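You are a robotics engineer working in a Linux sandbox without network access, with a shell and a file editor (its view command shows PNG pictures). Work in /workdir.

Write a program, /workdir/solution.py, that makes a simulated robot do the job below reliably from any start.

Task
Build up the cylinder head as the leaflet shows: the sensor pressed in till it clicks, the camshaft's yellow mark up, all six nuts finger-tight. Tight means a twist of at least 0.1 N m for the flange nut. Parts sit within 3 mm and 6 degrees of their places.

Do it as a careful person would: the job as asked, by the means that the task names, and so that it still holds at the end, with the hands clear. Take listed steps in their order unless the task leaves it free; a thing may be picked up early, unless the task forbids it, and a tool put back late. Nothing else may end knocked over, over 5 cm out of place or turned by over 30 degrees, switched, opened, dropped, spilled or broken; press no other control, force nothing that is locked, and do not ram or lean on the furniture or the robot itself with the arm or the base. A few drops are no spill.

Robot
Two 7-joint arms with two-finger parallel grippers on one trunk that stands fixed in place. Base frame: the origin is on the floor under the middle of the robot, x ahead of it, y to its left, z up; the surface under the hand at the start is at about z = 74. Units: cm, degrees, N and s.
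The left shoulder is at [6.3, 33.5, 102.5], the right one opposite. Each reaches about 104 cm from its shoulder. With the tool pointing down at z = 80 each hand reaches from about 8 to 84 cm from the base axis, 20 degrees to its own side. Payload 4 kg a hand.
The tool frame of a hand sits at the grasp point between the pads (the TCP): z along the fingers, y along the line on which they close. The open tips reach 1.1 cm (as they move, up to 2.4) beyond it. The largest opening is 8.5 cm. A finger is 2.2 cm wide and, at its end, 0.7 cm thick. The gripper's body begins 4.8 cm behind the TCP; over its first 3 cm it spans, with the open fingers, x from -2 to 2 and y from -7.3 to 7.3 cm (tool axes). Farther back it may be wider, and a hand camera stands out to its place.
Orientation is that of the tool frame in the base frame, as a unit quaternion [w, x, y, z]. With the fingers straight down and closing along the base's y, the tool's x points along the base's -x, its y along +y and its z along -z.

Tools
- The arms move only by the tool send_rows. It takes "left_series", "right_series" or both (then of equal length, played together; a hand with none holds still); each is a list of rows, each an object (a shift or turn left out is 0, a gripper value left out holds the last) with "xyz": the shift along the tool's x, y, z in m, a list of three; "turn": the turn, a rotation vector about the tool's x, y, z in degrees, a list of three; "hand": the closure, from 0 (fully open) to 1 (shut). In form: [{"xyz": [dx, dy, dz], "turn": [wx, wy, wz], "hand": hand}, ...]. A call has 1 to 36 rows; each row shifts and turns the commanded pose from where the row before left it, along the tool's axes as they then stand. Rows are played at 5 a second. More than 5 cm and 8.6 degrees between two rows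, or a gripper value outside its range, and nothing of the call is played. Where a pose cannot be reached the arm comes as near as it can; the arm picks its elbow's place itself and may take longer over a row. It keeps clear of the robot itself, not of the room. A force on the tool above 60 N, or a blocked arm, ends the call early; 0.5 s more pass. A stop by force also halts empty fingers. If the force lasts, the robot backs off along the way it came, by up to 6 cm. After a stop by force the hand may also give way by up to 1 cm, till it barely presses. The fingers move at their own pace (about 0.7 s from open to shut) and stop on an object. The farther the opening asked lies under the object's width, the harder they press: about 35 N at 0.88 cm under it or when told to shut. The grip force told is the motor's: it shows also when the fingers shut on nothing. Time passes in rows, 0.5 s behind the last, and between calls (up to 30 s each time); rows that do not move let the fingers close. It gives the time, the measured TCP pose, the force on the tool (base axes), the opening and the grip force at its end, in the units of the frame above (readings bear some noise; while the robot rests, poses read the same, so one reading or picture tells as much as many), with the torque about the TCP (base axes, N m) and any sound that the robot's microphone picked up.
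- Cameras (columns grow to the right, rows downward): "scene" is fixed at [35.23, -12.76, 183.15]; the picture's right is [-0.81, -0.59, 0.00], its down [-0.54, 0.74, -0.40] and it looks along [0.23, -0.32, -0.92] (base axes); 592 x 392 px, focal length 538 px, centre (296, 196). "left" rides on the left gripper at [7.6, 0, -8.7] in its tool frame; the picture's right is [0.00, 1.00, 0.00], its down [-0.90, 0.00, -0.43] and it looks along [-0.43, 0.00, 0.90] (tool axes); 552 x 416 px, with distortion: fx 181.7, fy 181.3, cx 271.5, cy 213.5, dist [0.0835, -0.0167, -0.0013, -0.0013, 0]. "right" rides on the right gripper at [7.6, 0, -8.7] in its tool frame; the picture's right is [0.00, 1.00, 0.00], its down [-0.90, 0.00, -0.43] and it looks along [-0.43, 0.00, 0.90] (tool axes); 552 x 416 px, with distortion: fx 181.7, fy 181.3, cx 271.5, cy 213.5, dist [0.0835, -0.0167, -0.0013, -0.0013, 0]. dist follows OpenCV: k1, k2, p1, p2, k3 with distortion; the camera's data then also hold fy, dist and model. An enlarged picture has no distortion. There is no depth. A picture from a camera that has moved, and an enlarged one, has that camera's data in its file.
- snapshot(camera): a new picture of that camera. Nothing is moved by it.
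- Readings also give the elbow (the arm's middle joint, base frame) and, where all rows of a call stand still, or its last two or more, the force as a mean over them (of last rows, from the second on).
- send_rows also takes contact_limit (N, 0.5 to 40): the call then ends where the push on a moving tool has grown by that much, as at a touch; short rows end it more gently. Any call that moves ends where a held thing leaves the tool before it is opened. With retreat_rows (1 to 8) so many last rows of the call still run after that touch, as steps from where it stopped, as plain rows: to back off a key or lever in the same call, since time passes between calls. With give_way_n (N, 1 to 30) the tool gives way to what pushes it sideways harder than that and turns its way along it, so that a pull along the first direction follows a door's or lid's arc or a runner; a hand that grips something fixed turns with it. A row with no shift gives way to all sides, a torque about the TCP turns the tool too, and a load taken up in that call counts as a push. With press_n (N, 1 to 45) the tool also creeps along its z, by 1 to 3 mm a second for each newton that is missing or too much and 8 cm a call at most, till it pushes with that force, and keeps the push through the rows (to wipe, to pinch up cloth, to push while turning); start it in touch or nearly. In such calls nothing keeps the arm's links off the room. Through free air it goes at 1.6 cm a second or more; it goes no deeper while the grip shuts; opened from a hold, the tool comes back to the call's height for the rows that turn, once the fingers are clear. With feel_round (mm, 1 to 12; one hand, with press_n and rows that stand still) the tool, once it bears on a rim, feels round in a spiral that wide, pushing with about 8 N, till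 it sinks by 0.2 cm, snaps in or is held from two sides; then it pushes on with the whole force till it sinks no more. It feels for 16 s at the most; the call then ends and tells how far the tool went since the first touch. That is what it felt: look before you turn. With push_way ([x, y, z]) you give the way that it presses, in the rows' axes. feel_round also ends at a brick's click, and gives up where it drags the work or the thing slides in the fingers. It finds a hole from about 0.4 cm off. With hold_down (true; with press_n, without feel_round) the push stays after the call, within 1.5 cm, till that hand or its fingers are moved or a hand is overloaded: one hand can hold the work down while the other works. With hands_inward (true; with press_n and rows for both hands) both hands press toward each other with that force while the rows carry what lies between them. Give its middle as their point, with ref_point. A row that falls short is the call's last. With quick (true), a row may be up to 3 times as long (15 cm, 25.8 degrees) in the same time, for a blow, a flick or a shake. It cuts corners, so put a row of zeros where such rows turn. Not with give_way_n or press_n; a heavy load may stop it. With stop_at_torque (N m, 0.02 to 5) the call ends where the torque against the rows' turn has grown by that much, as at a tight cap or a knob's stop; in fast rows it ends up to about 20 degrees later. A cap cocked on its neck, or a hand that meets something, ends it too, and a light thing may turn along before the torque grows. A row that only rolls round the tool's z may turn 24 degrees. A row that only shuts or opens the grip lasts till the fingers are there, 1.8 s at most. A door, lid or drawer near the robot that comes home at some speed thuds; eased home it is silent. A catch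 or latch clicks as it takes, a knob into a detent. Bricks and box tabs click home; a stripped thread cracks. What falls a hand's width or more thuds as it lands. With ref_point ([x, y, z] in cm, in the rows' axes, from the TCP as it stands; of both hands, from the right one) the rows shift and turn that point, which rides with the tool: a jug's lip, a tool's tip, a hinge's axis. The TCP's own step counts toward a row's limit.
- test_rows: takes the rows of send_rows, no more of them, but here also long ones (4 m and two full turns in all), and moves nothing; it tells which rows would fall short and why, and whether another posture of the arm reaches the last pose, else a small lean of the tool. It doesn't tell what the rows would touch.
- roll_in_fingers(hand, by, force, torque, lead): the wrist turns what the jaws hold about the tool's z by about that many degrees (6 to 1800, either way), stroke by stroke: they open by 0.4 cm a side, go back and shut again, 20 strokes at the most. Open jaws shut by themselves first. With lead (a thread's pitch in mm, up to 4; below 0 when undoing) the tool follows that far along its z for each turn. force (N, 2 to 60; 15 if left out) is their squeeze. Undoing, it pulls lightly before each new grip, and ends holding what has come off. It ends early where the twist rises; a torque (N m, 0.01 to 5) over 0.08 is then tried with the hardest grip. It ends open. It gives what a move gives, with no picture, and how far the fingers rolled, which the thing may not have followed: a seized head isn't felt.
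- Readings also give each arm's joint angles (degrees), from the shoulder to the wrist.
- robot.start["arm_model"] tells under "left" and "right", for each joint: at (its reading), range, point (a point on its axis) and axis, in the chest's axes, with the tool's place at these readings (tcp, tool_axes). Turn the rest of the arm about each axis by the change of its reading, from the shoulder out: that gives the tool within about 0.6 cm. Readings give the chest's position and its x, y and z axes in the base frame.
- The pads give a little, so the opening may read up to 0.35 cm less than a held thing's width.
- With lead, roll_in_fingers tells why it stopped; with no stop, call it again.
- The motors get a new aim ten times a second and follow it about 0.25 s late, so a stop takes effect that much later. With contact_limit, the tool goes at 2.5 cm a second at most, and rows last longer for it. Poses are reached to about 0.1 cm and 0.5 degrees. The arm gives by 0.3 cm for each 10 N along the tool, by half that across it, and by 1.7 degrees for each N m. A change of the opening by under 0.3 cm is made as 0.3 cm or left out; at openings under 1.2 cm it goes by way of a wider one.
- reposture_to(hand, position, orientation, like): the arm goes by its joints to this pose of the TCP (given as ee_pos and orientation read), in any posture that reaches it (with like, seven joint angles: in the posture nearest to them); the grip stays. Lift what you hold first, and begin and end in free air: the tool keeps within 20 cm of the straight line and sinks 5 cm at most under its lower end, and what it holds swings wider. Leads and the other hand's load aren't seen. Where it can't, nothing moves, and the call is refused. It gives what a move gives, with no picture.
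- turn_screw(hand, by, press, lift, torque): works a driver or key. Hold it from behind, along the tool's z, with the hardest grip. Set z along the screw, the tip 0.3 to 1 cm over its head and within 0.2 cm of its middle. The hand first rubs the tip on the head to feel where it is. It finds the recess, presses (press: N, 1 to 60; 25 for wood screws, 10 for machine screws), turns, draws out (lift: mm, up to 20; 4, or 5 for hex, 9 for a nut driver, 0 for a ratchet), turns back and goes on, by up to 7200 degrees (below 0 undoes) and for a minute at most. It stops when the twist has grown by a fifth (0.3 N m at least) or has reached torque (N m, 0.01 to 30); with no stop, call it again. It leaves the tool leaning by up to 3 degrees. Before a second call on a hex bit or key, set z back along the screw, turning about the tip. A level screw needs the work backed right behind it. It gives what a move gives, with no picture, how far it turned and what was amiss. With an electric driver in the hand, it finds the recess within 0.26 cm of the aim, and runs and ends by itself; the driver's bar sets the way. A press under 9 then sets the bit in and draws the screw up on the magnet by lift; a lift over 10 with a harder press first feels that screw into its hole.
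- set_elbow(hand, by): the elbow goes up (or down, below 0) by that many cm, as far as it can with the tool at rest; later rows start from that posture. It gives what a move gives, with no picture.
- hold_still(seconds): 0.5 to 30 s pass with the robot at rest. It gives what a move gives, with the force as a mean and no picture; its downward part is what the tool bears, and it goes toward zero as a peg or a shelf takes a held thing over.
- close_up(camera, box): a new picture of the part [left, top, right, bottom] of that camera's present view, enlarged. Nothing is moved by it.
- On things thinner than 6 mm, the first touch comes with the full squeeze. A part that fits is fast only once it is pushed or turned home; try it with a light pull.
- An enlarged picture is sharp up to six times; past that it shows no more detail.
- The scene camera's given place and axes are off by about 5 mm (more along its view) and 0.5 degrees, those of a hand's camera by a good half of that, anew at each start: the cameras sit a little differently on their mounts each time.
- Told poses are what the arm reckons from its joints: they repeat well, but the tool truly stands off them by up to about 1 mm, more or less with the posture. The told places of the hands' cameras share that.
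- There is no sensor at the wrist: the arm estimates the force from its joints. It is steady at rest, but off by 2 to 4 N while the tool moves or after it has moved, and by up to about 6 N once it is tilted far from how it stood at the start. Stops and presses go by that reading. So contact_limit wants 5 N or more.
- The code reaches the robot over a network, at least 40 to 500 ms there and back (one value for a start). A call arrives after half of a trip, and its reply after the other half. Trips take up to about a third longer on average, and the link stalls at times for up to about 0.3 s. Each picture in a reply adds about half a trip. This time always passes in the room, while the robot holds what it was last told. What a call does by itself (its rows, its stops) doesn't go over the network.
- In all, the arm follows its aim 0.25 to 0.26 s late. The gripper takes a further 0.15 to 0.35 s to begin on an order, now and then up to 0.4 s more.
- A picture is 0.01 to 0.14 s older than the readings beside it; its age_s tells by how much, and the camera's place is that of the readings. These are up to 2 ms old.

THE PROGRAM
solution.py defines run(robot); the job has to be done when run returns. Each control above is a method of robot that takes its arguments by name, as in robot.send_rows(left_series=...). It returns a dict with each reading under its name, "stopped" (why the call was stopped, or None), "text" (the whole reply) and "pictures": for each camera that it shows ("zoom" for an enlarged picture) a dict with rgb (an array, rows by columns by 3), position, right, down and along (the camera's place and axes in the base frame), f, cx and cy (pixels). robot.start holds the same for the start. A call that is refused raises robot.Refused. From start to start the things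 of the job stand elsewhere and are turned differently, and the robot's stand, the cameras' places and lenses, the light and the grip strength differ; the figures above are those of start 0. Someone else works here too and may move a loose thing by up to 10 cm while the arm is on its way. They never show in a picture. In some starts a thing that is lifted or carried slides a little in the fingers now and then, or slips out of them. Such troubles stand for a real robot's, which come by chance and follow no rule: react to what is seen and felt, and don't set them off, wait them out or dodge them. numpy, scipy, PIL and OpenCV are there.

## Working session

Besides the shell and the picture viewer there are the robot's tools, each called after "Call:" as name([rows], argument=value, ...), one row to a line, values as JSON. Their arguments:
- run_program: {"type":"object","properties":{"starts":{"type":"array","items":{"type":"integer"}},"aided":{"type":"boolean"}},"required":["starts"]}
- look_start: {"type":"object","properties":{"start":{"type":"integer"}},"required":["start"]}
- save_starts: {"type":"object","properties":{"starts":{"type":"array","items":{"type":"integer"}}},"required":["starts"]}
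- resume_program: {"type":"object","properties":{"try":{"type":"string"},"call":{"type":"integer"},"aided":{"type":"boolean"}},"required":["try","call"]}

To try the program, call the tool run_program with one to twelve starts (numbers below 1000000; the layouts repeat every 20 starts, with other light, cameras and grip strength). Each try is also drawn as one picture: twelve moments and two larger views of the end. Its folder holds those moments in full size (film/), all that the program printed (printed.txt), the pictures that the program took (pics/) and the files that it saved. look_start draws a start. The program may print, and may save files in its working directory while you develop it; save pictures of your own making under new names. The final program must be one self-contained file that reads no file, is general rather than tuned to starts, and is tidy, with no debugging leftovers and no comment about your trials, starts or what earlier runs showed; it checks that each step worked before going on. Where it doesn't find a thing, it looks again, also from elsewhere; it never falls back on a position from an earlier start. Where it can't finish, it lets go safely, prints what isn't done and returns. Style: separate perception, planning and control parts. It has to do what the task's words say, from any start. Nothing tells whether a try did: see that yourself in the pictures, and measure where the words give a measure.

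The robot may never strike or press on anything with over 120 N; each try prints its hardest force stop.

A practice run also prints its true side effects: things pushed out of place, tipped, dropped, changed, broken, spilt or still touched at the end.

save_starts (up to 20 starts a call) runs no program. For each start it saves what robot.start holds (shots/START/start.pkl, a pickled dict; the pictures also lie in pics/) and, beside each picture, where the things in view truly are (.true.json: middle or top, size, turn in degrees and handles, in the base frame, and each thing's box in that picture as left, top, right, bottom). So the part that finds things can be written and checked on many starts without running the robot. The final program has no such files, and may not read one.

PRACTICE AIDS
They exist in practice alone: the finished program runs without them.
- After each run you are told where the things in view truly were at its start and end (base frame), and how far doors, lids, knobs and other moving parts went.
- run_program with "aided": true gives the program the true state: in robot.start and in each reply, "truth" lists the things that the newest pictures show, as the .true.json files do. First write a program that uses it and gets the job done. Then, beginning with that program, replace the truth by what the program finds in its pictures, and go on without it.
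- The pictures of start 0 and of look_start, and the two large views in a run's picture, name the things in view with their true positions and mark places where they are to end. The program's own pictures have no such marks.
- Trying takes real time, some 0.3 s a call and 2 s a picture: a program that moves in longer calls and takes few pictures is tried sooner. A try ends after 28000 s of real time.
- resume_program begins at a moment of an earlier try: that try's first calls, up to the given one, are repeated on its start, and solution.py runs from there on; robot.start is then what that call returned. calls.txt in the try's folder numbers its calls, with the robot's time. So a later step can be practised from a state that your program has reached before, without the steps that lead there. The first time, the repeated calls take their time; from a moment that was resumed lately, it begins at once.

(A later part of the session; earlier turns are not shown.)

```bash
cd /workdir && cat src/40_arm.py src/35_routes.py src/15_kinds.py; cat hook.py stub.py part.py g3.py
```

```text
# ======================================================================================
# Control: the arms
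# ======================================================================================

TOUCH = 6.0                 # the force that counts as a touch


class Trouble(Exception):
    """A step did not go as planned."""


def closure(opening):
    return float(np.clip(1 - opening / FULL_OPENING, 0, 1))


class Arm:
    """One arm with its gripper and its camera."""

    MOST_ROWS = 36

    def __init__(self, robot, side):
        self.robot, self.side = robot, side
        self.load = None        # the part that it holds, posed in the tool's frame
        self.sounds = []
        self.bare_reach = Reach(robot.start, side)
        self.offset = np.zeros(3)       # how far the tool truly stands off its readings
        self.note(robot.start)
        self.lens = robot.start["pictures"][side]
        self.told_mount = self.mount = inverse(self.pose) @ camera_pose(self.lens)

    @property
    def reach(self):
        return self.bare_reach.laden(self.load.kind.mass if self.load else 0.0)

    def note(self, reply):
        """Takes over the readings of a reply."""
        self.reply = reply
        w, x, y, z = self.read("orientation")
        self.pose = pose_of(Rotation.from_quat([x, y, z, w]).as_matrix(), self.offset + self.read("ee_pos"))
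        self.opening = float(np.clip(self.read("width"), 0, FULL_OPENING))
        self.twist = self.reach.sign * self.read("joint angles")[6]
        self.sounds += [reply["heard"]] if reply.get("heard") else []
        if self.opening < 0.5:
            self.load = None

    def read(self, name):
        return self.reply[f"{self.side}_{name}"]

    def call(self, control, **arguments):
        """Works one of the robot's controls. It tells why that was cut short or refused, or None."""
        try:
            self.note(control(**arguments))
        except self.robot.Refused as refusal:
            return str(refusal)
        return self.reply["stopped"]

    def send(self, rows, **options):
        return self.call(self.robot.send_rows, **{f"{self.side}_series": rows}, **options)

    def follow(self, poses, opening=None, **options):
        """Takes the tool through the poses, one row for each. It tells why it stopped, or None."""
        steps = [step_between(a, b) for a, b in zip([self.pose, *poses], poses)]
        rows = [{"xyz": (step[:3] / 100).tolist(), "turn": step[3:].tolist()} for step in steps] + [{}]
        if opening is not None:
            rows[0]["hand"] = closure(opening)
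        for first in range(0, len(rows), self.MOST_ROWS):
            stop = self.send(rows[first:first + self.MOST_ROWS], **options)
            if stop:
                return stop
        return None

    def move(self, *poses):
        return self.follow(paced([self.pose, *map(self.reach.leaned_in, poses)]))

    def feel(self, *poses, stride=0.5):
        """Moves slowly through the poses until the tool touches something."""
        self.follow(paced([self.pose, *map(self.reach.leaned_in, poses)], stride, 2.0), contact_limit=TOUCH)

    def push_down(self, force, **options):
        """Presses straight down on what the tool touches."""
        self.send([{}] * 8, press_n=force, push_way=(-self.pose[2, :3]).tolist(), **options)

    def roll(self, by, lead, torque):
        """Turns what lies between the fingers, stroke by stroke. It tells why that stopped, or None."""
        return self.call(self.robot.roll_in_fingers, hand=self.side, by=by, lead=lead, torque=torque)

    def raise_elbow(self):
        """Brings the elbow back up where it has wandered far to one side."""
        if self.reach.swivel(self.pose, self.read("elbow")) > self.reach.SWIVEL + 5:
            self.call(self.robot.set_elbow, hand=self.side, by=25)

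    @property
    def winding(self):
        """How far the upper arm is turned about itself."""
        return abs(self.read("joint angles")[2])

    def unwind(self):
        """Turns the first and the third joint back against each other, which an upright upper arm allows."""
        reach, angles = self.reach, self.read("joint angles")
        first = -reach.sign * heading(reach.wrist(self.pose) - reach.shoulder)
        self.call(self.robot.reposture_to, hand=self.side, position=self.read("ee_pos"),
                  orientation=self.read("orientation"), like=[first, 0, 0, angles[3], 0, angles[5], 0])

    def grip(self, opening):
        self.send([{"hand": closure(opening)}])

    def close_up(self, target, scale):
        """A picture of the target with about so many pixels for each cm, as far as the camera can."""
        lens, size = self.lens, np.array(self.lens["rgb"].shape[1::-1])
        local = carry(inverse(self.pose @ self.mount), target)
        local[2] = max(local[2], 0.5 * np.linalg.norm(local))
        matrix = np.array([[lens["f"], 0, lens["cx"]], [0, lens["fy"], lens["cy"]], [0, 0, 1]])
        pixel = cv2.projectPoints(local[None], np.zeros(3), np.zeros(3), matrix, np.array(lens["dist"]))[0].ravel()
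        half = size / 2 / np.clip(scale * local[2] / lens["f"], 1.15, 6)
        pixel = np.clip(pixel, half, size - half)
        box = [int(value) for value in (*(pixel - half), *(pixel + half))]
        picture = self.robot.close_up(camera=self.side, box=box)["pictures"]["zoom"]
        self.pose = moved(camera_pose(picture) @ inverse(self.told_mount), self.offset)
        return picture

    def view(self, target, scale):
        picture = self.close_up(target, scale)
        return View(picture, self.pose @ self.mount, join(fingers(self.opening), PALM).at(self.pose))

    def correct(self, view, error):
        """Takes into account that the arm's last view shows all things that far off their places."""
        self.offset -= error
        self.pose = moved(self.pose, -error)
        view.pose, view.screen = moved(view.pose, -error), view.screen.at(shift(*-error))

    def calibrate(self):
        """Finds out how the camera sits on the tool, from the open fingers."""
        if self.mount is self.told_mount:
            mount = true_mount(self.close_up(carry(self.pose, -0.5 * Z), 33), self.told_mount)
            self.mount = self.mount if mount is None else mount


# ======================================================================================
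# Planning: the ways between poses, and where to look from
# ======================================================================================

def arched(heights):
    """The lowest arch over the heights: it rises and falls but once, without dents."""
    index = np.arange(len(heights))
    first, last, here = index[:, None, None], index[:, None], index
    share = (here - first) / np.maximum(last - first, 1)
    chords = heights[first] * (1 - share) + heights[last] * share
    return np.where((first <= here) & (here <= last), chords, 0).max((0, 1))


def route(reach, relief, skin, start, goal, twist):
    """Three legs from start to goal: straight up, across above the tops, and straight down."""
    line = reach.swing(start, goal, twist)
    rises = np.zeros(len(line))
    for _ in range(4):
        poses = np.array([reach.leaned_in(pose) for pose in raised(line, rises[:, None] * Z)])
        lack = 2.0 - relief.widened(1.6).clearance(poses, skin)
        if lack.max() < 0.3:
            break
        rises = arched(rises + np.maximum(lack, 0))
    return [start, poses[0]], poses, [poses[-1], reach.leaned_in(goal)]


def paced(poses, stride=4.7, sweep=8.2):
    """Poses along the same way, a row apart, with a gentle start and end."""
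    steps = np.array([step_between(a, b) for a, b in zip(poses, poses[1:])])
    lengths = np.maximum(np.linalg.norm(steps[:, :3], axis=1) / stride,
                         np.linalg.norm(steps[:, 3:], axis=1) / sweep) + 1e-9
    marks = np.r_[0, np.cumsum(lengths)]
    speeds = np.ones(int(np.ceil(marks[-1] + 1)) if marks[-1] > 0.5 else 1)
    speeds[[0, -1]] = 0.5
    result = []
    for mark in np.cumsum(speeds) / speeds.sum() * marks[-1]:
        index = min(np.searchsorted(marks, mark, "right") - 1, len(steps) - 1)
        result.append(poses[index] @ nudge(steps[index] * (mark - marks[index]) / lengths[index]))
    return result


def lookout(reach, scene, thing, near, shunned=()):
    """The tool's pose, not far from `near`, from which the camera best sees the thing; or None."""
    target, nearest = thing.middle, 17 + 1.1 * thing.kind.radius
    slopes = [(0, 0), *((slant, yaw) for slant in (18, 30, 48) for yaw in range(0, 360, 30))]
    sights = np.array([turn(Z, yaw) @ turn(Y, 180 - slant) for slant, yaw in slopes])
    points = thing.skin[np.linspace(0, len(thing.kind.skin) - 1, 30, dtype=int)]
    screen, costs, poses = scene.screen(but=thing), [], []
    for sight, (slant, _) in zip(sights, slopes):
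        enter, leave = screen.crossings(points, unit(target - nearest * sight[:3, 2] - points), 0.1)
        hidden = np.mean(np.any((leave > enter) & (enter > 0), 1))
        again = sum(angle_between(sight[:3, 2], target - eye) < 25 for eye in shunned)
        for further in (0, 8, 20):
            for roll in range(0, 360, 30):
                poses.append(moved(sight, target) @ turn(Z, roll) @ shift(z=-nearest - further)
                             @ turn(Y, 15) @ shift(*-CAMERA_MOUNT[:3, 3]))
                costs.append(5 * hidden + ((slant - 26) / 30) ** 2 + further / 12 + 2 * again)
    poses = np.array(poses)
    costs += reach.strain(poses) + np.linalg.norm(poses[:, :3, 3] - near[:3, 3], axis=1) / 40
    costs += (3 - np.einsum("nij,ij->n", poses[:, :3, :3], near[:3, :3])) / 5
    order = np.argsort(costs)[:min(200, np.isfinite(costs).sum())]
    clear = scene.relief().widened(1.6).clearance(poses[order], GRIPPER_SKIN) > 1.5
    return poses[order[clear][0]] if clear.any() else None


# --- What the program knows about each kind of thing.

@dataclass
class Pinch:
    """Two opposite faces of a part. The frame lies midway, with its y across them."""
    frame: np.ndarray
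    width: float
    half: tuple             # how far the faces reach along the frame's x and z
    sweep: float = 360.0    # the leans about its y that differ from each other


@dataclass(eq=False)
class Kind:
    name: str
    body: Body
    middle: tuple           # centre of mass
    turns: int              # into how many equal steps a turn about its z leaves it alike
    rests: list             # the ways in which it can lie on a flat top, each with its like turns
    pinches: tuple = ()
    play: float = 0.7       # how far the fingers have to open to be free of it
    mass: float = 0.0       # kg, where it matters

    @cached_property
    def skin(self):
        return self.body.skin(0.5)

    @cached_property
    def radius(self):
        return np.linalg.norm(self.skin - self.middle, axis=1).max()

    def laid(self, rest, yaw, spot):
        """Its pose when it lies in that way, with its middle over the spot."""
        pose = turn(Z, yaw) @ rest @ shift(*-np.array(self.middle))
        return moved(pose, np.add(spot, [0, 0, -carry(pose, self.body.points)[:, 2].min()]))


UPRIGHT, OVERTURNED, ON_SIDE, ENDWAYS = np.eye(4), turn(Y, 180), turn(Y, 90), turn(X, 90)
ANY_TURN = 16

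ADJUSTER = Kind("lash adjuster", adjuster_body(), (0, 0, 1.7), ANY_TURN,
                [(UPRIGHT, ANY_TURN), (ON_SIDE, 1)],
                [Pinch(shift(z=1.5), 1.2, (0, 1.35), 181), Pinch(shift(z=3.16), 0.9, (0, 0.26), 181),
                 Pinch(shift(z=1.85) @ ENDWAYS, 3.5, (0.2, 0.2), 20)])
FOLLOWER = Kind("roller follower", follower_body(), (0, -0.1, 0.65), 1,
                [(UPRIGHT, 1), (ON_SIDE, 1), (turn(Y, -90), 1), (OVERTURNED @ turn(X, -7), 1)],
                [Pinch(shift(z=0.6) @ turn(Z, 90), 1.4, (2.9, 0.6)), Pinch(shift(z=0.4), 5.86, (0.7, 0.4)),
                 Pinch(shift(z=0.86) @ ENDWAYS, 1.72, (0.46, 0))])
SENSOR = Kind("sensor", sensor_body(), (0, 0, 1.0), ANY_TURN,
              [(UPRIGHT, ANY_TURN), (ON_SIDE, 1)],
              [Pinch(shift(z=1.25), 1.87, (0, 1.2), 181), Pinch(shift(z=0.97) @ ENDWAYS, 5.18, (0.4, 0.4), 20)])
CAMSHAFT = Kind("camshaft", camshaft_body(), (-2.5, 0, 0), 1, [(UPRIGHT, 1)], play=2.0, mass=0.7)
CAP = Kind("bearing cap", cap_body(), (0, 0, 1.0), 2, [(UPRIGHT, 2), (ON_SIDE, 1), (OVERTURNED, 2)],
           [Pinch(shift(z=0.9) @ turn(Z, 90), 1.8, (3.3, 0.9), 181), Pinch(shift(z=0.9), 6.6, (0.9, 0.9), 181)])
NUT = Kind("flange nut", nut_body(), (0, 0, 0.5), 6, [(UPRIGHT, 6), (OVERTURNED, 6), (turn(X, -101), 1)],
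           [Pinch(shift(z=0.65), 1.3, (0.35, 0.45), 181), Pinch(shift(z=0.1) @ turn(Z, 90), 1.69, (0.1, 0.1), 181)])
SMALL_KINDS = (ADJUSTER, FOLLOWER, SENSOR, CAP, NUT)

HEAD = Kind("cylinder head", head_body(), (0, 0, 0), 1, [(UPRIGHT, 1)])
LEAFLET = Kind("leaflet", leaflet_body(), (0, 0, 0), 1, [(UPRIGHT, 1)])
TRAY = Kind("tray", tray_body(), (0, 0, 0), 1, [(UPRIGHT, 1)])
REST = Kind("camshaft rest", rest_body(), (0, 0, 0), 2, [(UPRIGHT, 2)])
BLOCK = Kind("block", block_body(), (0, 0, 0), 4, [(UPRIGHT, 4)])
WOODEN_KINDS = (TRAY, REST, BLOCK)


@dataclass(eq=False)
class Thing:
    kind: Kind
    pose: np.ndarray
    support: float = 1.0    # the share of its outline that the last picture bore out
    samples: int = 0        # how much of its outline that picture showed
    sight: tuple = (0, 0, -1)       # the direction in which it was seen

    @property
    def evidence(self):
        """How much more of its outline lay on edges than chance would have it."""
        return self.samples * (self.support - 0.35)

    @property
    def body(self):
        return self.kind.body.at(self.pose)

    @property
    def middle(self):
        return carry(self.pose, self.kind.middle)

    @property
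    def skin(self):
        return carry(self.pose, self.kind.skin)
"""dev: logging hooks round lib (log.txt, views.pkl in the run folder)"""
import os
os.environ['OMP_NUM_THREADS']=os.environ['OPENBLAS_NUM_THREADS']='1'
import sys,time,pickle,traceback,inspect
import numpy as np, lib
from lib import *
cv2.setNumThreads(1)
np.set_printoptions(suppress=True,linewidth=200)
S=dict(n=0,t=0,f=None,truth=None)
LOG=open('log.txt','w',buffering=1); os.makedirs('views',exist_ok=True)
def say(*a): print(f"[{S['n']:4d} {S['t']:6.1f}]",*a,file=LOG)
def H(p):
    sc=S['f'] and S['f'].scene
    return (carry(inverse(sc.head.pose),p) if sc else np.asarray(p)).round(2).tolist()
def R(x): return np.round(x,2).tolist()
def lean(T): return round(float(angle_between(T[:3,2],-Z)))
def nm(k): return k.name.split()[-1]
def TH(t): return f"{nm(t.kind)}{H(t.middle)} up{np.round(t.pose[2,:3],2).tolist()} s{t.support:.2f}"
class Proxy:
    def __init__(s,r): s.r=r; s.start=r.start; s.Refused=r.Refused
    def __getattr__(s,name):
        def call(**kw):
            r=getattr(s.r,name)(**kw); S['n']+=1; S['t']=r.get('t',S['t']); S['truth']=r.get('truth')
            ex={k:v for k,v in r.items() if not k.startswith(('left_','right_','chest','left joints','right joints','stopped')) and k not in('text','t','pictures','truth')}
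            if name not in('close_up','snapshot'):
                h=kw.get('hand') or ('left' if 'left_series' in kw else 'right'); opt={k:v for k,v in kw.items() if 'series' not in k}
                JT.append((h,r[h+'_ee_pos'],r[h+'_orientation'],r[h+'_joint angles'],r[h+'_elbow'])); ex.pop('stops so far',0); opt.pop('push_way',0)
                if (opt and 'contact_limit' not in opt) or ex or r.get('stopped') or VERB: say('   .',name[:9],h[0],len(kw.get(h+'_series',[])),opt or '',H(r[h+'_ee_pos']),'F',r[h+'_ft_force'],'w',r[h+'_width'],(r.get('stopped') or '')[:60],ex or '')
            return r
        return call
VERB=False; JT=[]
def wrap(obj,name,after=None,before=None):
    if not hasattr(obj,name): return
    f=getattr(obj,name)
    def g(*a,**k):
        if before: before(*a,**k)
        try: r=f(*a,**k)
        except Trouble as e:
            if not getattr(e,'said',0): say('TROUBLE',name,e); e.said=1
            raise
        if after: after(r,*a,**k)
        return r
    setattr(obj,name,g)
def things(L): return [(t.kind.name,t.pose.copy(),t.support) for t in L]
def keep(v,a,*_,**__):
    sc=S['f'].scene; fr=[x.function for x in inspect.stack()[2:9] if x.function!='g']
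    pickle.dump(dict(n=S['n'],png=cv2.imencode('.png',v.rgb)[1],tag=fr,side=a.side,pose=a.pose,mount=a.mount,w=a.opening,f=v.focal,c=v.centre+.5,load=a.load and things([a.load])[0],truth=S['truth'],
        scene=sc and dict(head=sc.head.pose,fixtures=things(sc.fixtures),loose=things(sc.loose),fitted=things(sc.fitted),bench=sc.bench,clutter=[c.corners for c in sc.clutter])),open(f"views/{S['n']:04d}.pkl",'wb'))
wrap(Arm,'view',keep)
wrap(Fitter,'__init__',lambda r,f,*a:S.update(f=f))
def surveyed(r,f):
    from collections import Counter
    say('SURVEY',R(f.scene.head.pose[:3,3]),round(heading(f.scene.head.pose[:3,0]),2),dict(Counter(nm(t.kind) for t in f.scene.things())),'clutter',[H(c.points.mean(0)) for c in f.scene.clutter],'cal',[a.mount is not a.told_mount for a in f.arms.values()],'cpu',round(time.process_time()))
    sc=f.scene; pickle.dump(dict(head=sc.head.pose,fixtures=things(sc.fixtures),loose=things(sc.loose),fitted=[],bench=sc.bench,clutter=[c.corners for c in sc.clutter]),open('scene.pkl','wb'))
wrap(Fitter,'take',lambda r,f,t:say('  held w',R(f.arm.opening),'F',f.arm.read('ft_force'),'M',f.arm.read('ft_torque')),
     lambda f,t:say('TAKE',t.side[0],TH(t.thing),'cost',R(t.cost),'w',t.width,'lean',lean(t.pick),lean(t.goal@inverse(t.thing.pose)@t.pick),'hold',R((inverse(t.pick)@t.thing.pose)[:3,3]),'->',H(t.goal[:3,3])))
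def tr_near(p,kind):
    L=[t for t in S['truth'] or [] if t['name']==kind.name and 'centre' in t]
    return min(L,key=lambda t:np.linalg.norm(t['centre']-p)) if L else None
def held(r,v,tool,load):
    t,slid=r; b=t.kind.body.points; c=carry(t.pose,(b.min(0)+b.max(0))/2); T=tr_near(carry(tool,c),t.kind); ex=''
    if T is not None:
        d=carry(inverse(tool),T['centre'])-c
        if np.linalg.norm(d)<3: ex=f"true-fit {R(d)} tilt {T['tilt']}"
    say('  inhand',"SLID" if slid else '','s',R(t.support),R(np.r_[t.middle-load.middle,step_between(np.eye(4),t.pose@inverse(load.pose))[3:]]),ex)
wrap(lib,'held_pose',held)
wrap(lib,'lying_pose',lambda r,v,sc,t:say('  lying',None if r is None else R(np.r_[sc.head.pose[:3,:3].T@(carry(r,t.kind.middle)-t.middle),step_between(t.pose,r)[3:]]),'s',R(S['fit'].support),S['fit'].samples))
wrap(lib,'fit_edges',lambda r,*a,**k:S.update(fit=r))
wrap(lib,'head_near',lambda r,v,sc,p,*a:say('  head s',R(r.support),r.samples,R(step_between(moved(sc.head.pose,p-sc.head.pose[:3,3]),r.pose@inverse(sc.head.pose)@moved(sc.head.pose,p-sc.head.pose[:3,3])))))
wrap(Arm,'correct',lambda r,a,v,e:say('  offset',a.side[0],R(S['f'].scene.head.pose[:3,:3].T@a.offset)))
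wrap(lib,'seated_pose',lambda r,v,sc,t,*a:say('  seated s',R(r.support),R(np.r_[sc.head.pose[:3,:3].T@(r.middle-t.middle),step_between(t.pose,r.pose)[3:]])))
wrap(Fitter,'lower',lambda r,f,p,g:say('  lower',r,f.arm.load and R(np.r_[f.scene.head.pose[:3,:3].T@((f.arm.pose@f.arm.load.pose)[:3,3]-g[:3,3])])))
wrap(Fitter,'put',lambda r,f,p,g,s:say('  PUT',nm(r.kind),'seat' if r in s else 'stop',H(r.pose[:3,3])))
wrap(Fitter,'sweep',lambda r,f,p:say('  swept',H(p)[:2],len(r[1])))
def searched(r,f,seats,*a):
    if not a: surveyed(r,f)
    else: say('  searched',len(r),'lacks',[nm(k) for k in f.scene.lacks(seats)],[TH(t) for t in f.scene.loose if np.linalg.norm((t.middle-a[0])[:2])<10])
wrap(Fitter,'search',searched)
wrap(Scene,'observe',lambda r,sc,v,k,t=None:t and say('  looked',TH(t),'=>',[TH(x) for x in sc.loose if np.linalg.norm(x.middle-t.middle)<3]))
wrap(Fitter,'shove',lambda r,f,s:say('  shoved',TH(s.thing)),lambda f,s:say('SHOVE',s.side[0],TH(s.thing),'from',H(s.start[:3,3]),'lean',lean(s.start),R(f.scene.head.pose[:3,:3].T@s.push)))
wrap(Fitter,'haul',lambda r,f,t:say('  hauled',TH(t.thing),'F',f.arm.read('ft_force')),lambda f,t:say('HAUL',t.side[0],TH(t.thing),'cost',R(t.cost),'at',H(t.pick[:3,3]),'lean',lean(t.pick),'->',H(t.goal[:3,3])))
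wrap(lib,'fallen_in',lambda r,v,sc,k:say('  INHEAD',TH(r),r.samples))
for n in('grasp','cross','travel','choose','survey','build','press','screw_down','secure','inspect','look_at','come_down_on','place_for_load'): wrap(Fitter,n)
wrap(Fitter,'back_off',lambda r,f:say('  backed off',H(f.arm.pose[:3,3]),'load',bool(f.arm.load)))
def main(robot,fn=None):
    t=time.time(); pickle.dump(robot.start,open('start.pkl','wb'))
    try: (fn or lib.run)(Proxy(robot))
    except Exception as e: say(traceback.format_exc()); print('EXC',repr(e))
    pickle.dump(JT,open('joints.pkl','wb'))
    say('END real',round(time.time()-t),'cpu',round(time.process_time()))
def resumed(robot,run,n):
    """a Fitter with the state that the run had at its last view before call n"""
    import dv,os,types
    L=[e for e in dv.views(run) if e['n']<=n+1]; d=dv.rundir(run)
    st=pickle.load(open(d+'/start.pkl' if os.path.exists(d+'/start.pkl') else f"/workdir/shots/{int(d.split('start')[-1])}/start.pkl",'rb'))
    now=robot.start; robot.start=st; f=Fitter(robot); S['n']=n
    for side,a in f.arms.items():
        a.note(now); m=[e['mount'] for e in L if e['side']==side]
        if m: a.mount=m[-1]
    e=L[-1]; f.arm=f.arms[e['side']]; f.scene=dv.scene_of(e['scene']); f.arm.load=e['load'] and dv.thing(e['load'])
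    return f
def truth(name,near=None):
    L=[t for t in S['truth'] or [] if name in t['name']]
    return [{k:t[k] for k in('centre','yaw','tilt','foot_top_z')} for t in L if near is None or np.linalg.norm(np.subtract(t['centre'],near))<4]
import sys; sys.path.insert(0,'/workdir'); import hook
def run(robot): hook.main(robot)
"""dev: only the first step"""
import sys; sys.path.insert(0,'/workdir'); import hook
from hook import *
lib.PATIENCE=4
def go(robot):
    f=Fitter(robot); f.survey(); steps=seats_in(f.scene.head.pose); c0=Fitter.choose
    def choose(f,seats):
        if seats[0].kind is not ADJUSTER: raise KeyError('enough')
        return c0(f,seats)
    Fitter.choose=choose; f.build(steps)
def run(robot): hook.main(robot,go)
from dv import *
from collections import defaultdict
D=defaultdict(list)
for f in sorted(glob.glob('runs/*/scene.pkl')):
    d=pickle.load(open(f,'rb')); s=int(f.split('start')[1].split('/')[0]); L=[t for t in d['fixtures'] if t[0]=='leaflet']
    if int(f[5:8])<20: continue
    if L: P=inverse(d['head'])@L[0][1]; D[s%20].append(f"{s}:({P[0,3]:.0f},{P[1,3]:.0f},{P[2,3]:.0f}|{heading(P[:3,0]):.0f}) {L[0][2]:.2f}")
    else: D[s%20].append(f"{s}:NONE")
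for k in sorted(D): print(k,'  '.join(D[k]))
```

```bash
cd /workdir && export OMP_NUM_THREADS=1 OPENBLAS_NUM_THREADS=1; python3 g3.py | cut -c1-220; cat src/20_pictures.py; grep -n "def leaflet_body" -A14 src/10_models.py; cat dv.py
```

```text
0 40:(-2,25,-0|-3) 0.87  100:(-2,24,0|-4) 0.96
1 41:(14,22,1|-6) 0.93  61:(12,23,1|-5) 0.97  101:(12,23,0|-6) 0.98
2 42:(-11,25,0|-11) 1.00  62:(-11,25,0|-11) 0.88
3 43:(8,24,0|11) 0.99  3:(8,24,-0|11) 0.96  3:(8,24,-0|11) 0.96
4 44:(-5,15,1|5) 0.91  44:(-5,14,1|5) 0.90  64:(-8,17,0|6) 0.79  84:NONE  104:(-5,15,1|5) 0.96
5 45:(-3,21,1|-3) 0.98  65:(-3,21,1|-3) 0.97
6 46:(9,21,-0|5) 0.98  106:(9,21,0|5) 0.98  6:(10,21,1|5) 0.95
7 47:(10,21,-0|0) 0.99  47:(10,21,-0|0) 0.99  107:(10,21,0|-0) 0.98
8 48:(-4,22,0|-6) 0.92  8:(-4,22,1|-6) 0.98  108:(-4,22,0|-6) 0.99
9 49:(-4,26,0|13) 0.93  69:(-4,26,1|14) 0.97
10 50:(-8,26,0|-7) 0.99  10:(-8,26,0|-7) 0.96  10:(-8,26,0|-7) 0.96
11 31:(0,27,1|12) 0.96  51:(-1,28,0|12) 0.98  11:(-1,27,0|12) 0.99  111:(-1,28,-0|12) 0.99
12 52:(6,27,1|5) 0.99  112:(4,29,-0|5) 0.83
13 53:(7,25,1|5) 0.95  73:(6,25,1|6) 0.98  13:(7,25,1|5) 0.95
14 54:(3,24,1|-12) 0.97  14:(3,24,0|-11) 0.99  114:(3,24,0|-12) 0.96  134:NONE
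15 55:(-11,26,0|-2) 0.99  75:(-11,26,-0|-2) 0.96  115:(-11,26,-0|-2) 0.99
16 56:(3,25,0|2) 0.87  16:(3,25,0|1) 0.96
17 57:(-9,25,-0|14) 0.99
18 58:(-7,27,-1|4) 0.87  78:(-7,27,-0|4) 0.98  98:(-7,27,0|4) 0.95  118:(-6,26,1|4) 0.95
19 59:(8,25,-0|6) 0.98  119:(8,25,1|6) 0.97


# ======================================================================================
# Perception: pictures, colours and edges
# ======================================================================================

# For each material some typical looks: their share, then the mean and the spread of
# log(red / green), log(green / blue) and log(brightness), each less that of the bare bench.
LOOKS = {
    "bench": [(0.80, 0.01, 0.01, -0.03, 0.04, 0.03, 0.13),
              (0.15, -0.08, -0.03, 0.16, 0.04, 0.03, 0.14),
              (0.05, -0.04, -0.03, -0.44, 0.06, 0.04, 0.22)],
    "wood": [(0.43, -0.31, 0.18, 0.59, 0.04, 0.04, 0.14),
             (0.38, -0.23, 0.25, 0.19, 0.04, 0.05, 0.25),
             (0.18, -0.10, 0.29, -0.46, 0.06, 0.11, 0.26)],
    "plate": [(0.51, -0.77, -0.36, -0.12, 0.06, 0.03, 0.19),
              (0.29, -0.64, -0.29, -0.01, 0.05, 0.03, 0.19),
              (0.20, -0.69, -0.31, -0.81, 0.06, 0.035, 0.33)],
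    "alloy": [(0.74, -0.49, -0.14, 0.66, 0.04, 0.03, 0.27),
              (0.17, -0.41, -0.11, -0.12, 0.08, 0.05, 0.32),
              (0.08, -0.21, -0.01, -0.53, 0.09, 0.09, 0.48)],
    "steel": [(0.54, -0.46, -0.15, 0.58, 0.06, 0.04, 0.32),
              (0.31, -0.15, -0.06, -0.24, 0.08, 0.04, 0.19),
              (0.15, 0.06, 0.02, -0.64, 0.07, 0.04, 0.21)],
    "dark": [(0.43, -0.50, -0.21, -0.11, 0.05, 0.04, 0.38),
             (0.41, -0.39, -0.15, -0.83, 0.09, 0.04, 0.37),
             (0.16, -0.15, -0.08, -1.15, 0.11, 0.07, 0.39)],
    "brass": [(0.44, -0.29, 0.76, 0.03, 0.06, 0.46, 0.29),
              (0.32, -0.15, 0.63, -0.60, 0.09, 0.30, 0.40),
              (0.24, -0.41, 0.26, 0.61, 0.06, 0.16, 0.27)],
    "blue": [(0.53, -0.97, -0.75, -0.19, 0.08, 0.04, 0.20),
             (0.47, -0.73, -0.63, -0.10, 0.12, 0.07, 0.37)],
    "paper": [(0.84, -0.49, -0.11, 0.82, 0.03, 0.03, 0.19),
              (0.16, -0.40, -0.12, -0.10, 0.26, 0.13, 0.30)],
}
BENCH, WOOD, PLATE, ALLOY, STEEL, DARK, BRASS, BLUE, PAPER, UNKNOWN = range(len(MATERIALS) + 1)
ANY_LOOK = -1.4             # the log density of a colour about which nothing is known
EDGE_BINS = 8
BEVEL = 0.02                # how far off its place an edge may appear


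def distances_to_edges(dx, dy, least):
    """For each direction of an edge, how far the nearest such edge is from each pixel."""
    edges = cv2.Canny(np.int16(dx * 1000), np.int16(dy * 1000), 800 * least, 1300 * least, L2gradient=True) > 0
    rows, columns = np.nonzero(edges)
    bins = np.arctan2(dy[edges], dx[edges]) / np.pi * EDGE_BINS
    elsewhere = np.ones((EDGE_BINS, *edges.shape), np.uint8)
    elsewhere[:, rows, columns] = np.abs(wrapped(bins - np.arange(EDGE_BINS)[:, None], EDGE_BINS)) > 1.15
    return np.array([cv2.distanceTransform(layer, cv2.DIST_L2, 3) for layer in elsewhere])


class View:
    """A picture without distortion, with the camera's pose and what stands in its way."""

    def __init__(self, picture, pose, screen=None):
        self.rgb, self.pose, self.screen = picture["rgb"], pose, screen
        self.focal = picture["f"]
        self.centre = np.array([picture["cx"], picture["cy"]]) - 0.5
        self.size = np.array(self.rgb.shape[1::-1])

    @property
    def eye(self):
        return self.pose[:3, 3]

    def project(self, points):
        local = carry(inverse(self.pose), points)
        return local[..., :2] / np.maximum(local[..., 2:], 0.5) * self.focal + self.centre

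    def rays(self, pixels):
        flat = (np.asarray(pixels, float) - self.centre) / self.focal
        return np.concatenate([flat, np.ones_like(flat[..., :1])], -1) @ self.pose[:3, :3].T

    def at_height(self, pixels, height):
        rays = self.rays(pixels)
        return self.eye + rays * (height - self.eye[2]) / np.minimum(rays[..., 2:], -0.05)

    def scale(self, point):
        """Pixels for each cm at that point."""
        return self.focal / max(carry(inverse(self.pose), point)[2], 0.5)

    def scale_at_height(self, height):
        return self.scale(self.at_height(self.size / 2, height))

    def holds(self, pixels, border=4):
        return np.all((pixels > border) & (pixels < self.size - 1 - border), -1)

    def paint(self, canvas, body, origin=(0, 0), zoom=1.0, value=None):
        """Draws the body's prisms, the far ones first, each with its material's number."""
        pixels = np.clip((self.project(body.corners) - origin + 0.5) * zoom - 0.5, -5000, 5000)
        pixels = np.int32(pixels * 16)
        for index in np.argsort(-np.linalg.norm(body.corners.mean(1) - self.eye, axis=1)):
            cv2.fillConvexPoly(canvas, cv2.convexHull(pixels[index]),
                               int(body.materials[index] if value is None else value), cv2.LINE_8, 4)
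        return canvas

    def mask(self, body, grow=0):
        mask = self.paint(np.zeros(self.size[::-1], np.uint8), body, value=1)
        return cv2.dilate(mask, disc(grow)) > 0

    @cached_property
    def blocked(self):
        return self.mask(self.screen, 6) if self.screen else np.zeros(self.size[::-1], bool)

    @cached_property
    def looks(self):
        """The log density of each pixel's colour under each material, and last under none."""
        logs = np.log(cv2.GaussianBlur(np.float32(self.rgb), (0, 0), 0.7) + 6)
        red, green, blue = cv2.split(logs)
        channels = np.array([red - green, green - blue, (red + green + blue) / 3])
        hue, warmth, light = some = channels[:, ::4, ::4]
        reddish = (hue > 0.35) & (hue > warmth + 0.18)
        bench = np.median(some[:, reddish], 1) if reddish.mean() > 0.03 else (0.55, 0.22, np.median(light) - 0.4)
        channels -= np.float32(bench)[:, None, None]
        layers = []
        for material in MATERIALS:
            density = np.full(red.shape, 0.03 * np.exp(ANY_LOOK), np.float32)
            for share, *look in LOOKS[material]:
                misfit = sum(((value - mean) / spread) ** 2 for value, mean, spread
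                             in zip(channels, look[:3], look[3:]))
                density += np.exp(-np.minimum(misfit, 40) / 2) * float(share / 15.75 / np.prod(look[3:]))
            layers.append(np.log(density))
        return np.array([*layers, np.full(red.shape, ANY_LOOK, np.float32)])

    @cached_property
    def bare(self):
        """Some of the pixels in the larger patches of the bench's colour."""
        alike = self.looks[BENCH] > np.delete(self.looks, [BENCH, STEEL], 0).max(0)
        patches = blobs(cv2.morphologyEx(np.uint8(alike), cv2.MORPH_OPEN, disc(3)), 1500)
        return np.vstack([np.zeros((0, 2), int), *(patch[::3] for patch in patches)])

    @cached_property
    def smooth(self):
        return cv2.GaussianBlur(np.sqrt(np.float32(self.rgb)), (0, 0), 0.8)

    @cached_property
    def slopes(self):
        """The gradient of the colour that changes most, and the weakest that counts as an edge."""
        dx, dy = (cv2.Sobel(self.smooth, cv2.CV_32F, *order, scale=1 / 8) for order in ((1, 0), (0, 1)))
        strongest = np.argmax(dx ** 2 + dy ** 2, 2)[..., None]
        dx, dy = (np.take_along_axis(d, strongest, 2)[..., 0] for d in (dx, dy))
        return dx, dy, max(0.07, 3.2 * np.percentile(np.hypot(dx, dy), 30))

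    @cached_property
    def edge_distances(self):
        return distances_to_edges(*self.slopes)

    def without(self, body, scale):
        """The view without the edges that lie along the body's outline."""
        _, pixels, normals = outline_in(self, body.outline[visible_outline(self, body, ())])
        dashes = pixels[:, None] + scale * np.c_[[-0.25, 0.25]] * normals[:, None, ::-1] * [1, -1]
        kept = cv2.polylines(np.ones(self.size[::-1], np.uint8), np.int32(dashes + 0.5), False, 0, int(0.16 * scale))
        view, (dx, dy, least) = copy(self), self.slopes
        view.edge_distances = distances_to_edges(dx * kept, dy * kept, least)
        return view

    def edge_distance(self, columns, rows, normals):
        bins = np.int32(np.round(np.arctan2(normals[:, 1], normals[:, 0]) / np.pi * EDGE_BINS)) % EDGE_BINS
        width, height = np.int32(self.size)
        columns, rows = np.int32(columns + 0.5).clip(0, width - 1), np.int32(rows + 0.5).clip(0, height - 1)
        return self.edge_distances.take((bins * height + rows) * width + columns)

    def nearest_edges(self, pixels, normals, reach):
        """How far along each normal the best edge lies, and how much it can be trusted."""
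        steps = np.arange(-reach - 2, reach + 3)
        across = pixels[:, None] + steps[:, None] * normals[:, None]
        tangents = normals[:, None, ::-1] * [1, -1]
        profile = sum(cv2.remap(self.smooth, np.float32(across + side * tangents), None, cv2.INTER_LINEAR)
                      for side in (-1.2, 0, 1.2)) / 3
        slope = np.linalg.norm(profile[:, 2:] - profile[:, :-2], axis=2) / 2
        before, middle, after = slope[:, :-2], slope[:, 1:-1], slope[:, 2:]
        peaks = (middle >= before) & (middle > after) & (middle > self.slopes[2])
        merit = peaks * np.sqrt(middle) * np.exp(-(steps[2:-2] / reach) ** 2)
        best = np.arange(len(pixels)), merit.argmax(1)
        bend = np.minimum(before[best] - 2 * middle[best] + after[best], -1e-6)
        return (steps[2:-2][best[1]] + (before[best] - after[best]) / bend / 2,
                peaks[best] * np.minimum(middle[best] / 0.4, 1))


@dataclass
class Fit:
    pose: np.ndarray
    support: float = 0.0    # the share of the visible outline that lies on edges
    samples: int = 0


def outline_in(view, outline):
    """Where the outline's samples are, in space and in the picture, and their normals there."""
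    points, tangents = outline[:, :3], outline[:, 3:6]
    points = points + outline[:, 6:7] * unit(np.cross(tangents, points - view.eye))
    pixels = view.project(points)
    return points, pixels, unit(view.project(points + 0.01 * tangents) - pixels)[:, ::-1] * [1, -1]


def visible_outline(view, body, screens):
    """Which samples of the placed body's outline the view shows."""
    points, pixels, _ = outline_in(view, body.outline)
    back = unit(view.eye - points)
    shown = view.holds(pixels) & (np.abs(np.sum(back * body.outline[:, 3:6], 1)) < 0.97)
    for other, shrink in ((body, 0.02), *((screen, 0.0) for screen in screens if screen)):
        if not shown.any():
            break
        corners = view.project(other.corners)
        other = other.only(np.all((corners.max(1) > pixels[shown].min(0))
                                  & (corners.min(1) < pixels[shown].max(0)), 1))
        if len(other.planes):
            enter, leave = other.crossings(points[shown], back[shown], shrink)
            shown[shown] = ~np.any(leave > np.maximum(enter, 0.05 + body.outline[shown, 7:]), 1)
    return shown


def fit_edges(view, body, pose, frame, spread, screen=None, coarse=True):
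    """Moves the body so that its outline falls on the picture's edges.

    It is free to shift along and to turn about the frame's axes by about the six spreads. As its
    edges are bevelled, it may also look a little smaller or larger than it is.
    """
    centre = body.outline[:, :3].mean(0)
    spread = np.r_[spread, BEVEL / np.linalg.norm(body.outline[:, :3].std(0))]
    step, chance = np.zeros(7), np.random.default_rng(0)

    def posed():
        return frame @ nudge((step * spread)[:6]) @ inverse(frame) @ pose

    def linearised(shown):
        outline, middle = body.at(posed()).outline[shown], carry(posed(), centre)
        outline[:, :3] += step[6] * spread[6] * (outline[:, :3] - middle)
        outline[:, 6] *= 1 + step[6] * spread[6]
        points, pixels, normals = outline_in(view, outline)
        axes = frame[:3, :3].T
        motions = [*axes, *(np.radians(np.cross(axis, points - frame[:3, 3])) for axis in axes), points - middle]
        flow = np.stack([view.project(points + 0.01 * motion) - pixels for motion in motions], -1)
        return pixels, normals, flow * 100 * spread

    for stage in ("coarse", "coarse", 3, 2, 2)[0 if coarse else 2:]:
        if stage != 2:
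            shown = visible_outline(view, body.at(posed()), (view.screen, screen))
            if shown.sum() < 15:
                return Fit(pose)
            scale = view.scale(carry(posed(), body.outline[shown, :3].mean(0)))
        pixels, normals, flow = linearised(shown)
        if stage == "coarse":
            some = chance.permutation(len(pixels))[:250]
            step[:6] += best_guess(view, pixels[some], normals[some], flow[some, :, :6], step[:6], chance)
            continue
        offsets, trust = view.nearest_edges(pixels, normals, stage + int(scale / 50))
        rates, change = np.einsum("ni,nik->nk", normals, flow), np.zeros(7)
        for _ in range(6):
            weights = trust / (1 + ((rates @ change - offsets) / (0.3 * stage + scale / 200)) ** 2) ** 2
            change = np.linalg.solve(rates.T @ (rates * weights[:, None]) + np.eye(7),
                                     rates.T @ (weights * offsets) - step)
        step += change
    pixels, normals, _ = linearised(shown)
    near = view.edge_distance(*pixels.T, normals) <= max(1.0, 0.035 * scale)
    return Fit(posed(), near.mean(), len(near))


def best_guess(view, pixels, normals, flow, step, chance):
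    """The change, among random ones that narrow round by round, that best meets the edges."""
    mean, root = np.zeros(6), np.eye(6)
    for _ in range(7):
        guesses = mean + chance.standard_normal((300, 6)) @ root.T
        guesses[0] = mean
        slack = max(1.0, 0.4 * np.sqrt(np.mean((flow @ root) ** 2) * 6))
        distance = view.edge_distance(
            *(np.float32(pixels[:, axis] + guesses @ flow[:, axis].T) for axis in (0, 1)), normals)
        merit = np.mean(1 / (1 + (distance / slack) ** 2), 1) - 0.002 * np.sum((step + guesses) ** 2, 1)
        best = guesses[np.argsort(-merit)[:24]]
        mean, root = best.mean(0), np.linalg.cholesky(0.8 * np.cov(best.T) + 0.15 * root @ root.T)
    return best[0]


def gains_over(view, background):
    """How much better each material explains each pixel than the background that is expected.

    The last layer tells how far the background fails to explain it. Where nothing is
    expected, all layers are zero.
    """
    expected = np.full(background.shape, -np.inf, np.float32)
    for material in (BENCH, WOOD, PLATE):
        near = cv2.dilate(np.uint8(background == material), disc(2)) > 0
        np.maximum(expected, view.looks[material], out=expected, where=near)
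    gains = np.clip(view.looks - np.maximum(expected, ANY_LOOK), -1.8, 3)
    gains[UNKNOWN] = np.clip(ANY_LOOK - expected, 0, 3)
    gains[STEEL] = np.maximum(gains[STEEL], -0.3)                   # it mirrors the background
    gains[WOOD] = np.maximum(gains[WOOD], gains[UNKNOWN] - 3)       # other things may lie on it
    return gains * (background != UNKNOWN)


def match_colours(view, gains, body, poses, reach, detail=30):
    """Slides the body, in each of the poses, over the picture by up to reach cm.

    It gives the best place of each as (score, pose), the best first. The score counts the
    colour gain inside the body, less what is unexplained just round it, in cm2.
    """
    middle = carry(poses[0], body.points).mean(0)
    scale, centre = view.scale(middle), view.project(middle)
    half = max(np.abs(view.project(carry(pose, body.points)) - centre).max() for pose in poses)
    zoom = min(1.0, detail / 2 / half)
    inner, slide = int(half * zoom) + 4, int(np.ceil(reach * scale * zoom))
    origin = centre + 0.5 - (inner + 0.5) / zoom
    layers = [*np.unique(body.materials), UNKNOWN]
    corner, finer = centre - (inner + slide + 0.25) / zoom, 2 * (2 * (inner + slide) + 1)
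    window = np.array([cv2.resize(
        cv2.warpAffine(gains[layer], np.c_[np.eye(2) / zoom / 2, corner], (finer, finer),
                       flags=cv2.INTER_LINEAR | cv2.WARP_INVERSE_MAP),
        None, fx=0.5, fy=0.5, interpolation=cv2.INTER_AREA) for layer in layers])
    templates = []
    for pose in poses:
        labels = view.paint(np.full((2 * inner + 1,) * 2, UNKNOWN, np.uint8), body.at(pose), origin, zoom)
        template = np.float32(labels == np.array(layers)[:, None, None])
        template[-1] = -0.5 * (cv2.erode(template[-1], disc(1)) - cv2.erode(template[-1], disc(3)))
        templates.append(template)
    shape = (fft.next_fast_len(finer // 2, True),) * 2
    spectra = fft.rfft2(window, shape) * fft.rfft2(templates, shape).conj()
    found = []
    for pose, scores in zip(poses, fft.irfft2(spectra.sum(1), shape)[:, :2 * slide + 1, :2 * slide + 1]):
        _, score, _, place = cv2.minMaxLoc(scores)
        offset = view.at_height(centre + (np.array(place) - slide) / zoom, middle[2]) - middle
        found.append((score / (scale * zoom) ** 2, moved(pose, offset)))
    return sorted(found, key=lambda match: -match[0])


def blobs(mask, least):
    """The pixels (column, row) of each patch of the mask with at least that many, largest first."""
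    count, labels, stats, _ = cv2.connectedComponentsWithStats(np.uint8(mask))
    order = sorted(range(1, count), key=lambda index: -stats[index, cv2.CC_STAT_AREA])
    return [np.argwhere(labels == index)[:, ::-1] for index in order
            if stats[index, cv2.CC_STAT_AREA] >= least]


def true_mount(picture, mount):
    """The camera's pose on the tool, from a picture of the open fingers; None if they are not made out."""
    marks, view, fit = gripper_marks(), View(picture, mount), Fit(np.eye(4))
    for ahead in (0, -0.6, 0.6, -1.2, 1.2):
        pose = shift(*ahead * mount[:3, 2])
        for size in (1.0, 0.5, 0.3):
            trial = fit_edges(view, marks, pose, mount, size * np.array([0.3, 0.3, 0.3, 0.5, 0.5, 0.5]))
            pose, fit = trial.pose, max(fit, trial, key=lambda fit: fit.support)
    return inverse(fit.pose) @ mount if fit.support > 0.7 else None
234:def leaflet_body():
235-    return box("paper", both(21.0), (0, 0.4), (0.7, 30.4)).at(turn(X, -30))
236-
237-
238-# --- The parts, each upright as it sits in the head.
239-
240-def adjuster_body():
241-    return join(cylinder("steel", 0.6, 0.1, 1.18), cylinder("dark", 0.6, 1.18, 1.475).plain(),
242-                cylinder("steel", 0.6, 1.475, 2.9), cylinder("steel", 0.45, 2.9, 3.41),
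243-                cylinder("steel", 0.29, 3.41, 3.6).plain()).with_edges(ring(0.29, 3.6))
244-
245-
246-def follower_body():
247-    cheek = [(-1.32, 0), (2.93, 0), (2.93, 0.79), (0.88, 1.37), (-1.32, 1.37)]
248-    pieces = [box("dark", both(0.7), (-2.93, -1.32), (0, 0.88)).plain(),
"""dev helpers on top of lib"""
import json,glob,pickle,time,sys
from lib import *
from PIL import Image
from mont import mont
def pic(f):
    c=json.load(open(f[:-4]+'.json')); c['rgb']=np.array(Image.open(f).convert('RGB')); return c
def told(c):
    U,_,V=np.linalg.svd(np.array([c['right'],c['down'],c['along']]).T); return pose_of(U@V,c['position'])
def vw(run,n,e=np.zeros(6),screen=None):
    c=pic(glob.glob(f'/workdir/runs/{run}*/pics/{n:03d}_*.png')[0]); return View(c,told(c)@nudge(e),screen)
eR=np.array([-0.015,-0.072,-0.407,-0.026,0.172,0.167])
H3=moved(turn(Z,-89.95),[65.99,1.565,74.0])
def over(v,bodies,s=1,screens=(),gamma=.7,r=.7):
    im=cv2.resize((255*(v.rgb/255.)**gamma).astype(np.uint8),None,fx=s,fy=s,interpolation=cv2.INTER_CUBIC)
    for b in bodies:
        sh=visible_outline(v,b,(v.screen,*screens))
        if not sh.any(): continue
        _,px,n=outline_in(v,b.outline[sh]); d=v.edge_distance(*px.T,n)
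        for u,k in zip(px,d): cv2.circle(im,tuple((((u+.5)*s-.5)*16).astype(int)),int(16*r),(0,255,0) if k<=1.5 else (255,0,255),-1,cv2.LINE_AA,4)
    return im
def crop(im,c,r): 
    c=np.int32(c); return np.pad(im,((r,r),(r,r),(0,0)))[c[1]:c[1]+2*r,c[0]:c[0]+2*r]
LOGS={3:'014_start3',**{s:f'015_start{s}' for s in (20,36,26,32,37,38,27)}}
def logof(s): return pickle.load(open(f'/workdir/runs/{LOGS[s]}/log.pkl','rb'))
def lv(e,mount=None,screen=True):
    m=e['mount'] if mount is None else mount
    return View(dict(rgb=e['rgb'],f=e['f'],cx=e['c'][0],cy=e['c'][1]),e['pose']@m,join(fingers(e['w']),PALM).at(e['pose']) if screen else None)

def pe(e): return dict(rgb=e['rgb'],f=e['f'],cx=e['c'][0],cy=e['c'][1])
KINDS={k.name:k for k in (*SMALL_KINDS,CAMSHAFT,HEAD,LEAFLET,*WOODEN_KINDS)}
def rundir(r): return sorted(glob.glob(f'/workdir/runs/{r}'))[0]
def views(r,lo=0,hi=9999):
    import os
    if os.path.isdir(rundir(r)+'/views'): return [dict(pickle.load(open(f,'rb')),dir=rundir(r)) for f in sorted(glob.glob(rundir(r)+'/views/*.pkl')) if lo<=int(f[-8:-4])<=hi]
    f=open(rundir(r)+'/views.pkl','rb'); out=[]
    try:
        while 1: e=pickle.load(f); e['dir']=rundir(r); out.append(e)
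    except EOFError: return out
from functools import lru_cache
@lru_cache
def picmap(d):
    ns=[int(l.split()[0]) for l in open(d+'/calls.txt') if 'close_up' in l or 'snapshot' in l]
    fs=sorted([f for f in glob.glob(d+'/pics/*.png') if '/000_' not in f],key=lambda f:int(f.split('/')[-1].split('_')[0]))
    return dict(zip(ns,fs))
def V(e):
    e=dict(e)
    e['rgb']=cv2.imdecode(e['png'],1) if 'png' in e else np.array(Image.open(picmap(e['dir'])[e['n']]).convert('RGB'))
    return lv(e)
def thing(t): return Thing(KINDS[t[0]],t[1],t[2])
def scene_of(d):
    sc=Scene(Thing(HEAD,d['head'])); sc.fixtures+=[thing(t) for t in d['fixtures'][1:]]; sc.loose=[thing(t) for t in d['loose']]; sc.fitted=[thing(t) for t in d['fitted']]
    sc.bench=d['bench']; sc.clutter=[prism('dark',c[0,:4,:2],74,98) for c in d['clutter']]; sc.lay_ground(); return sc
```

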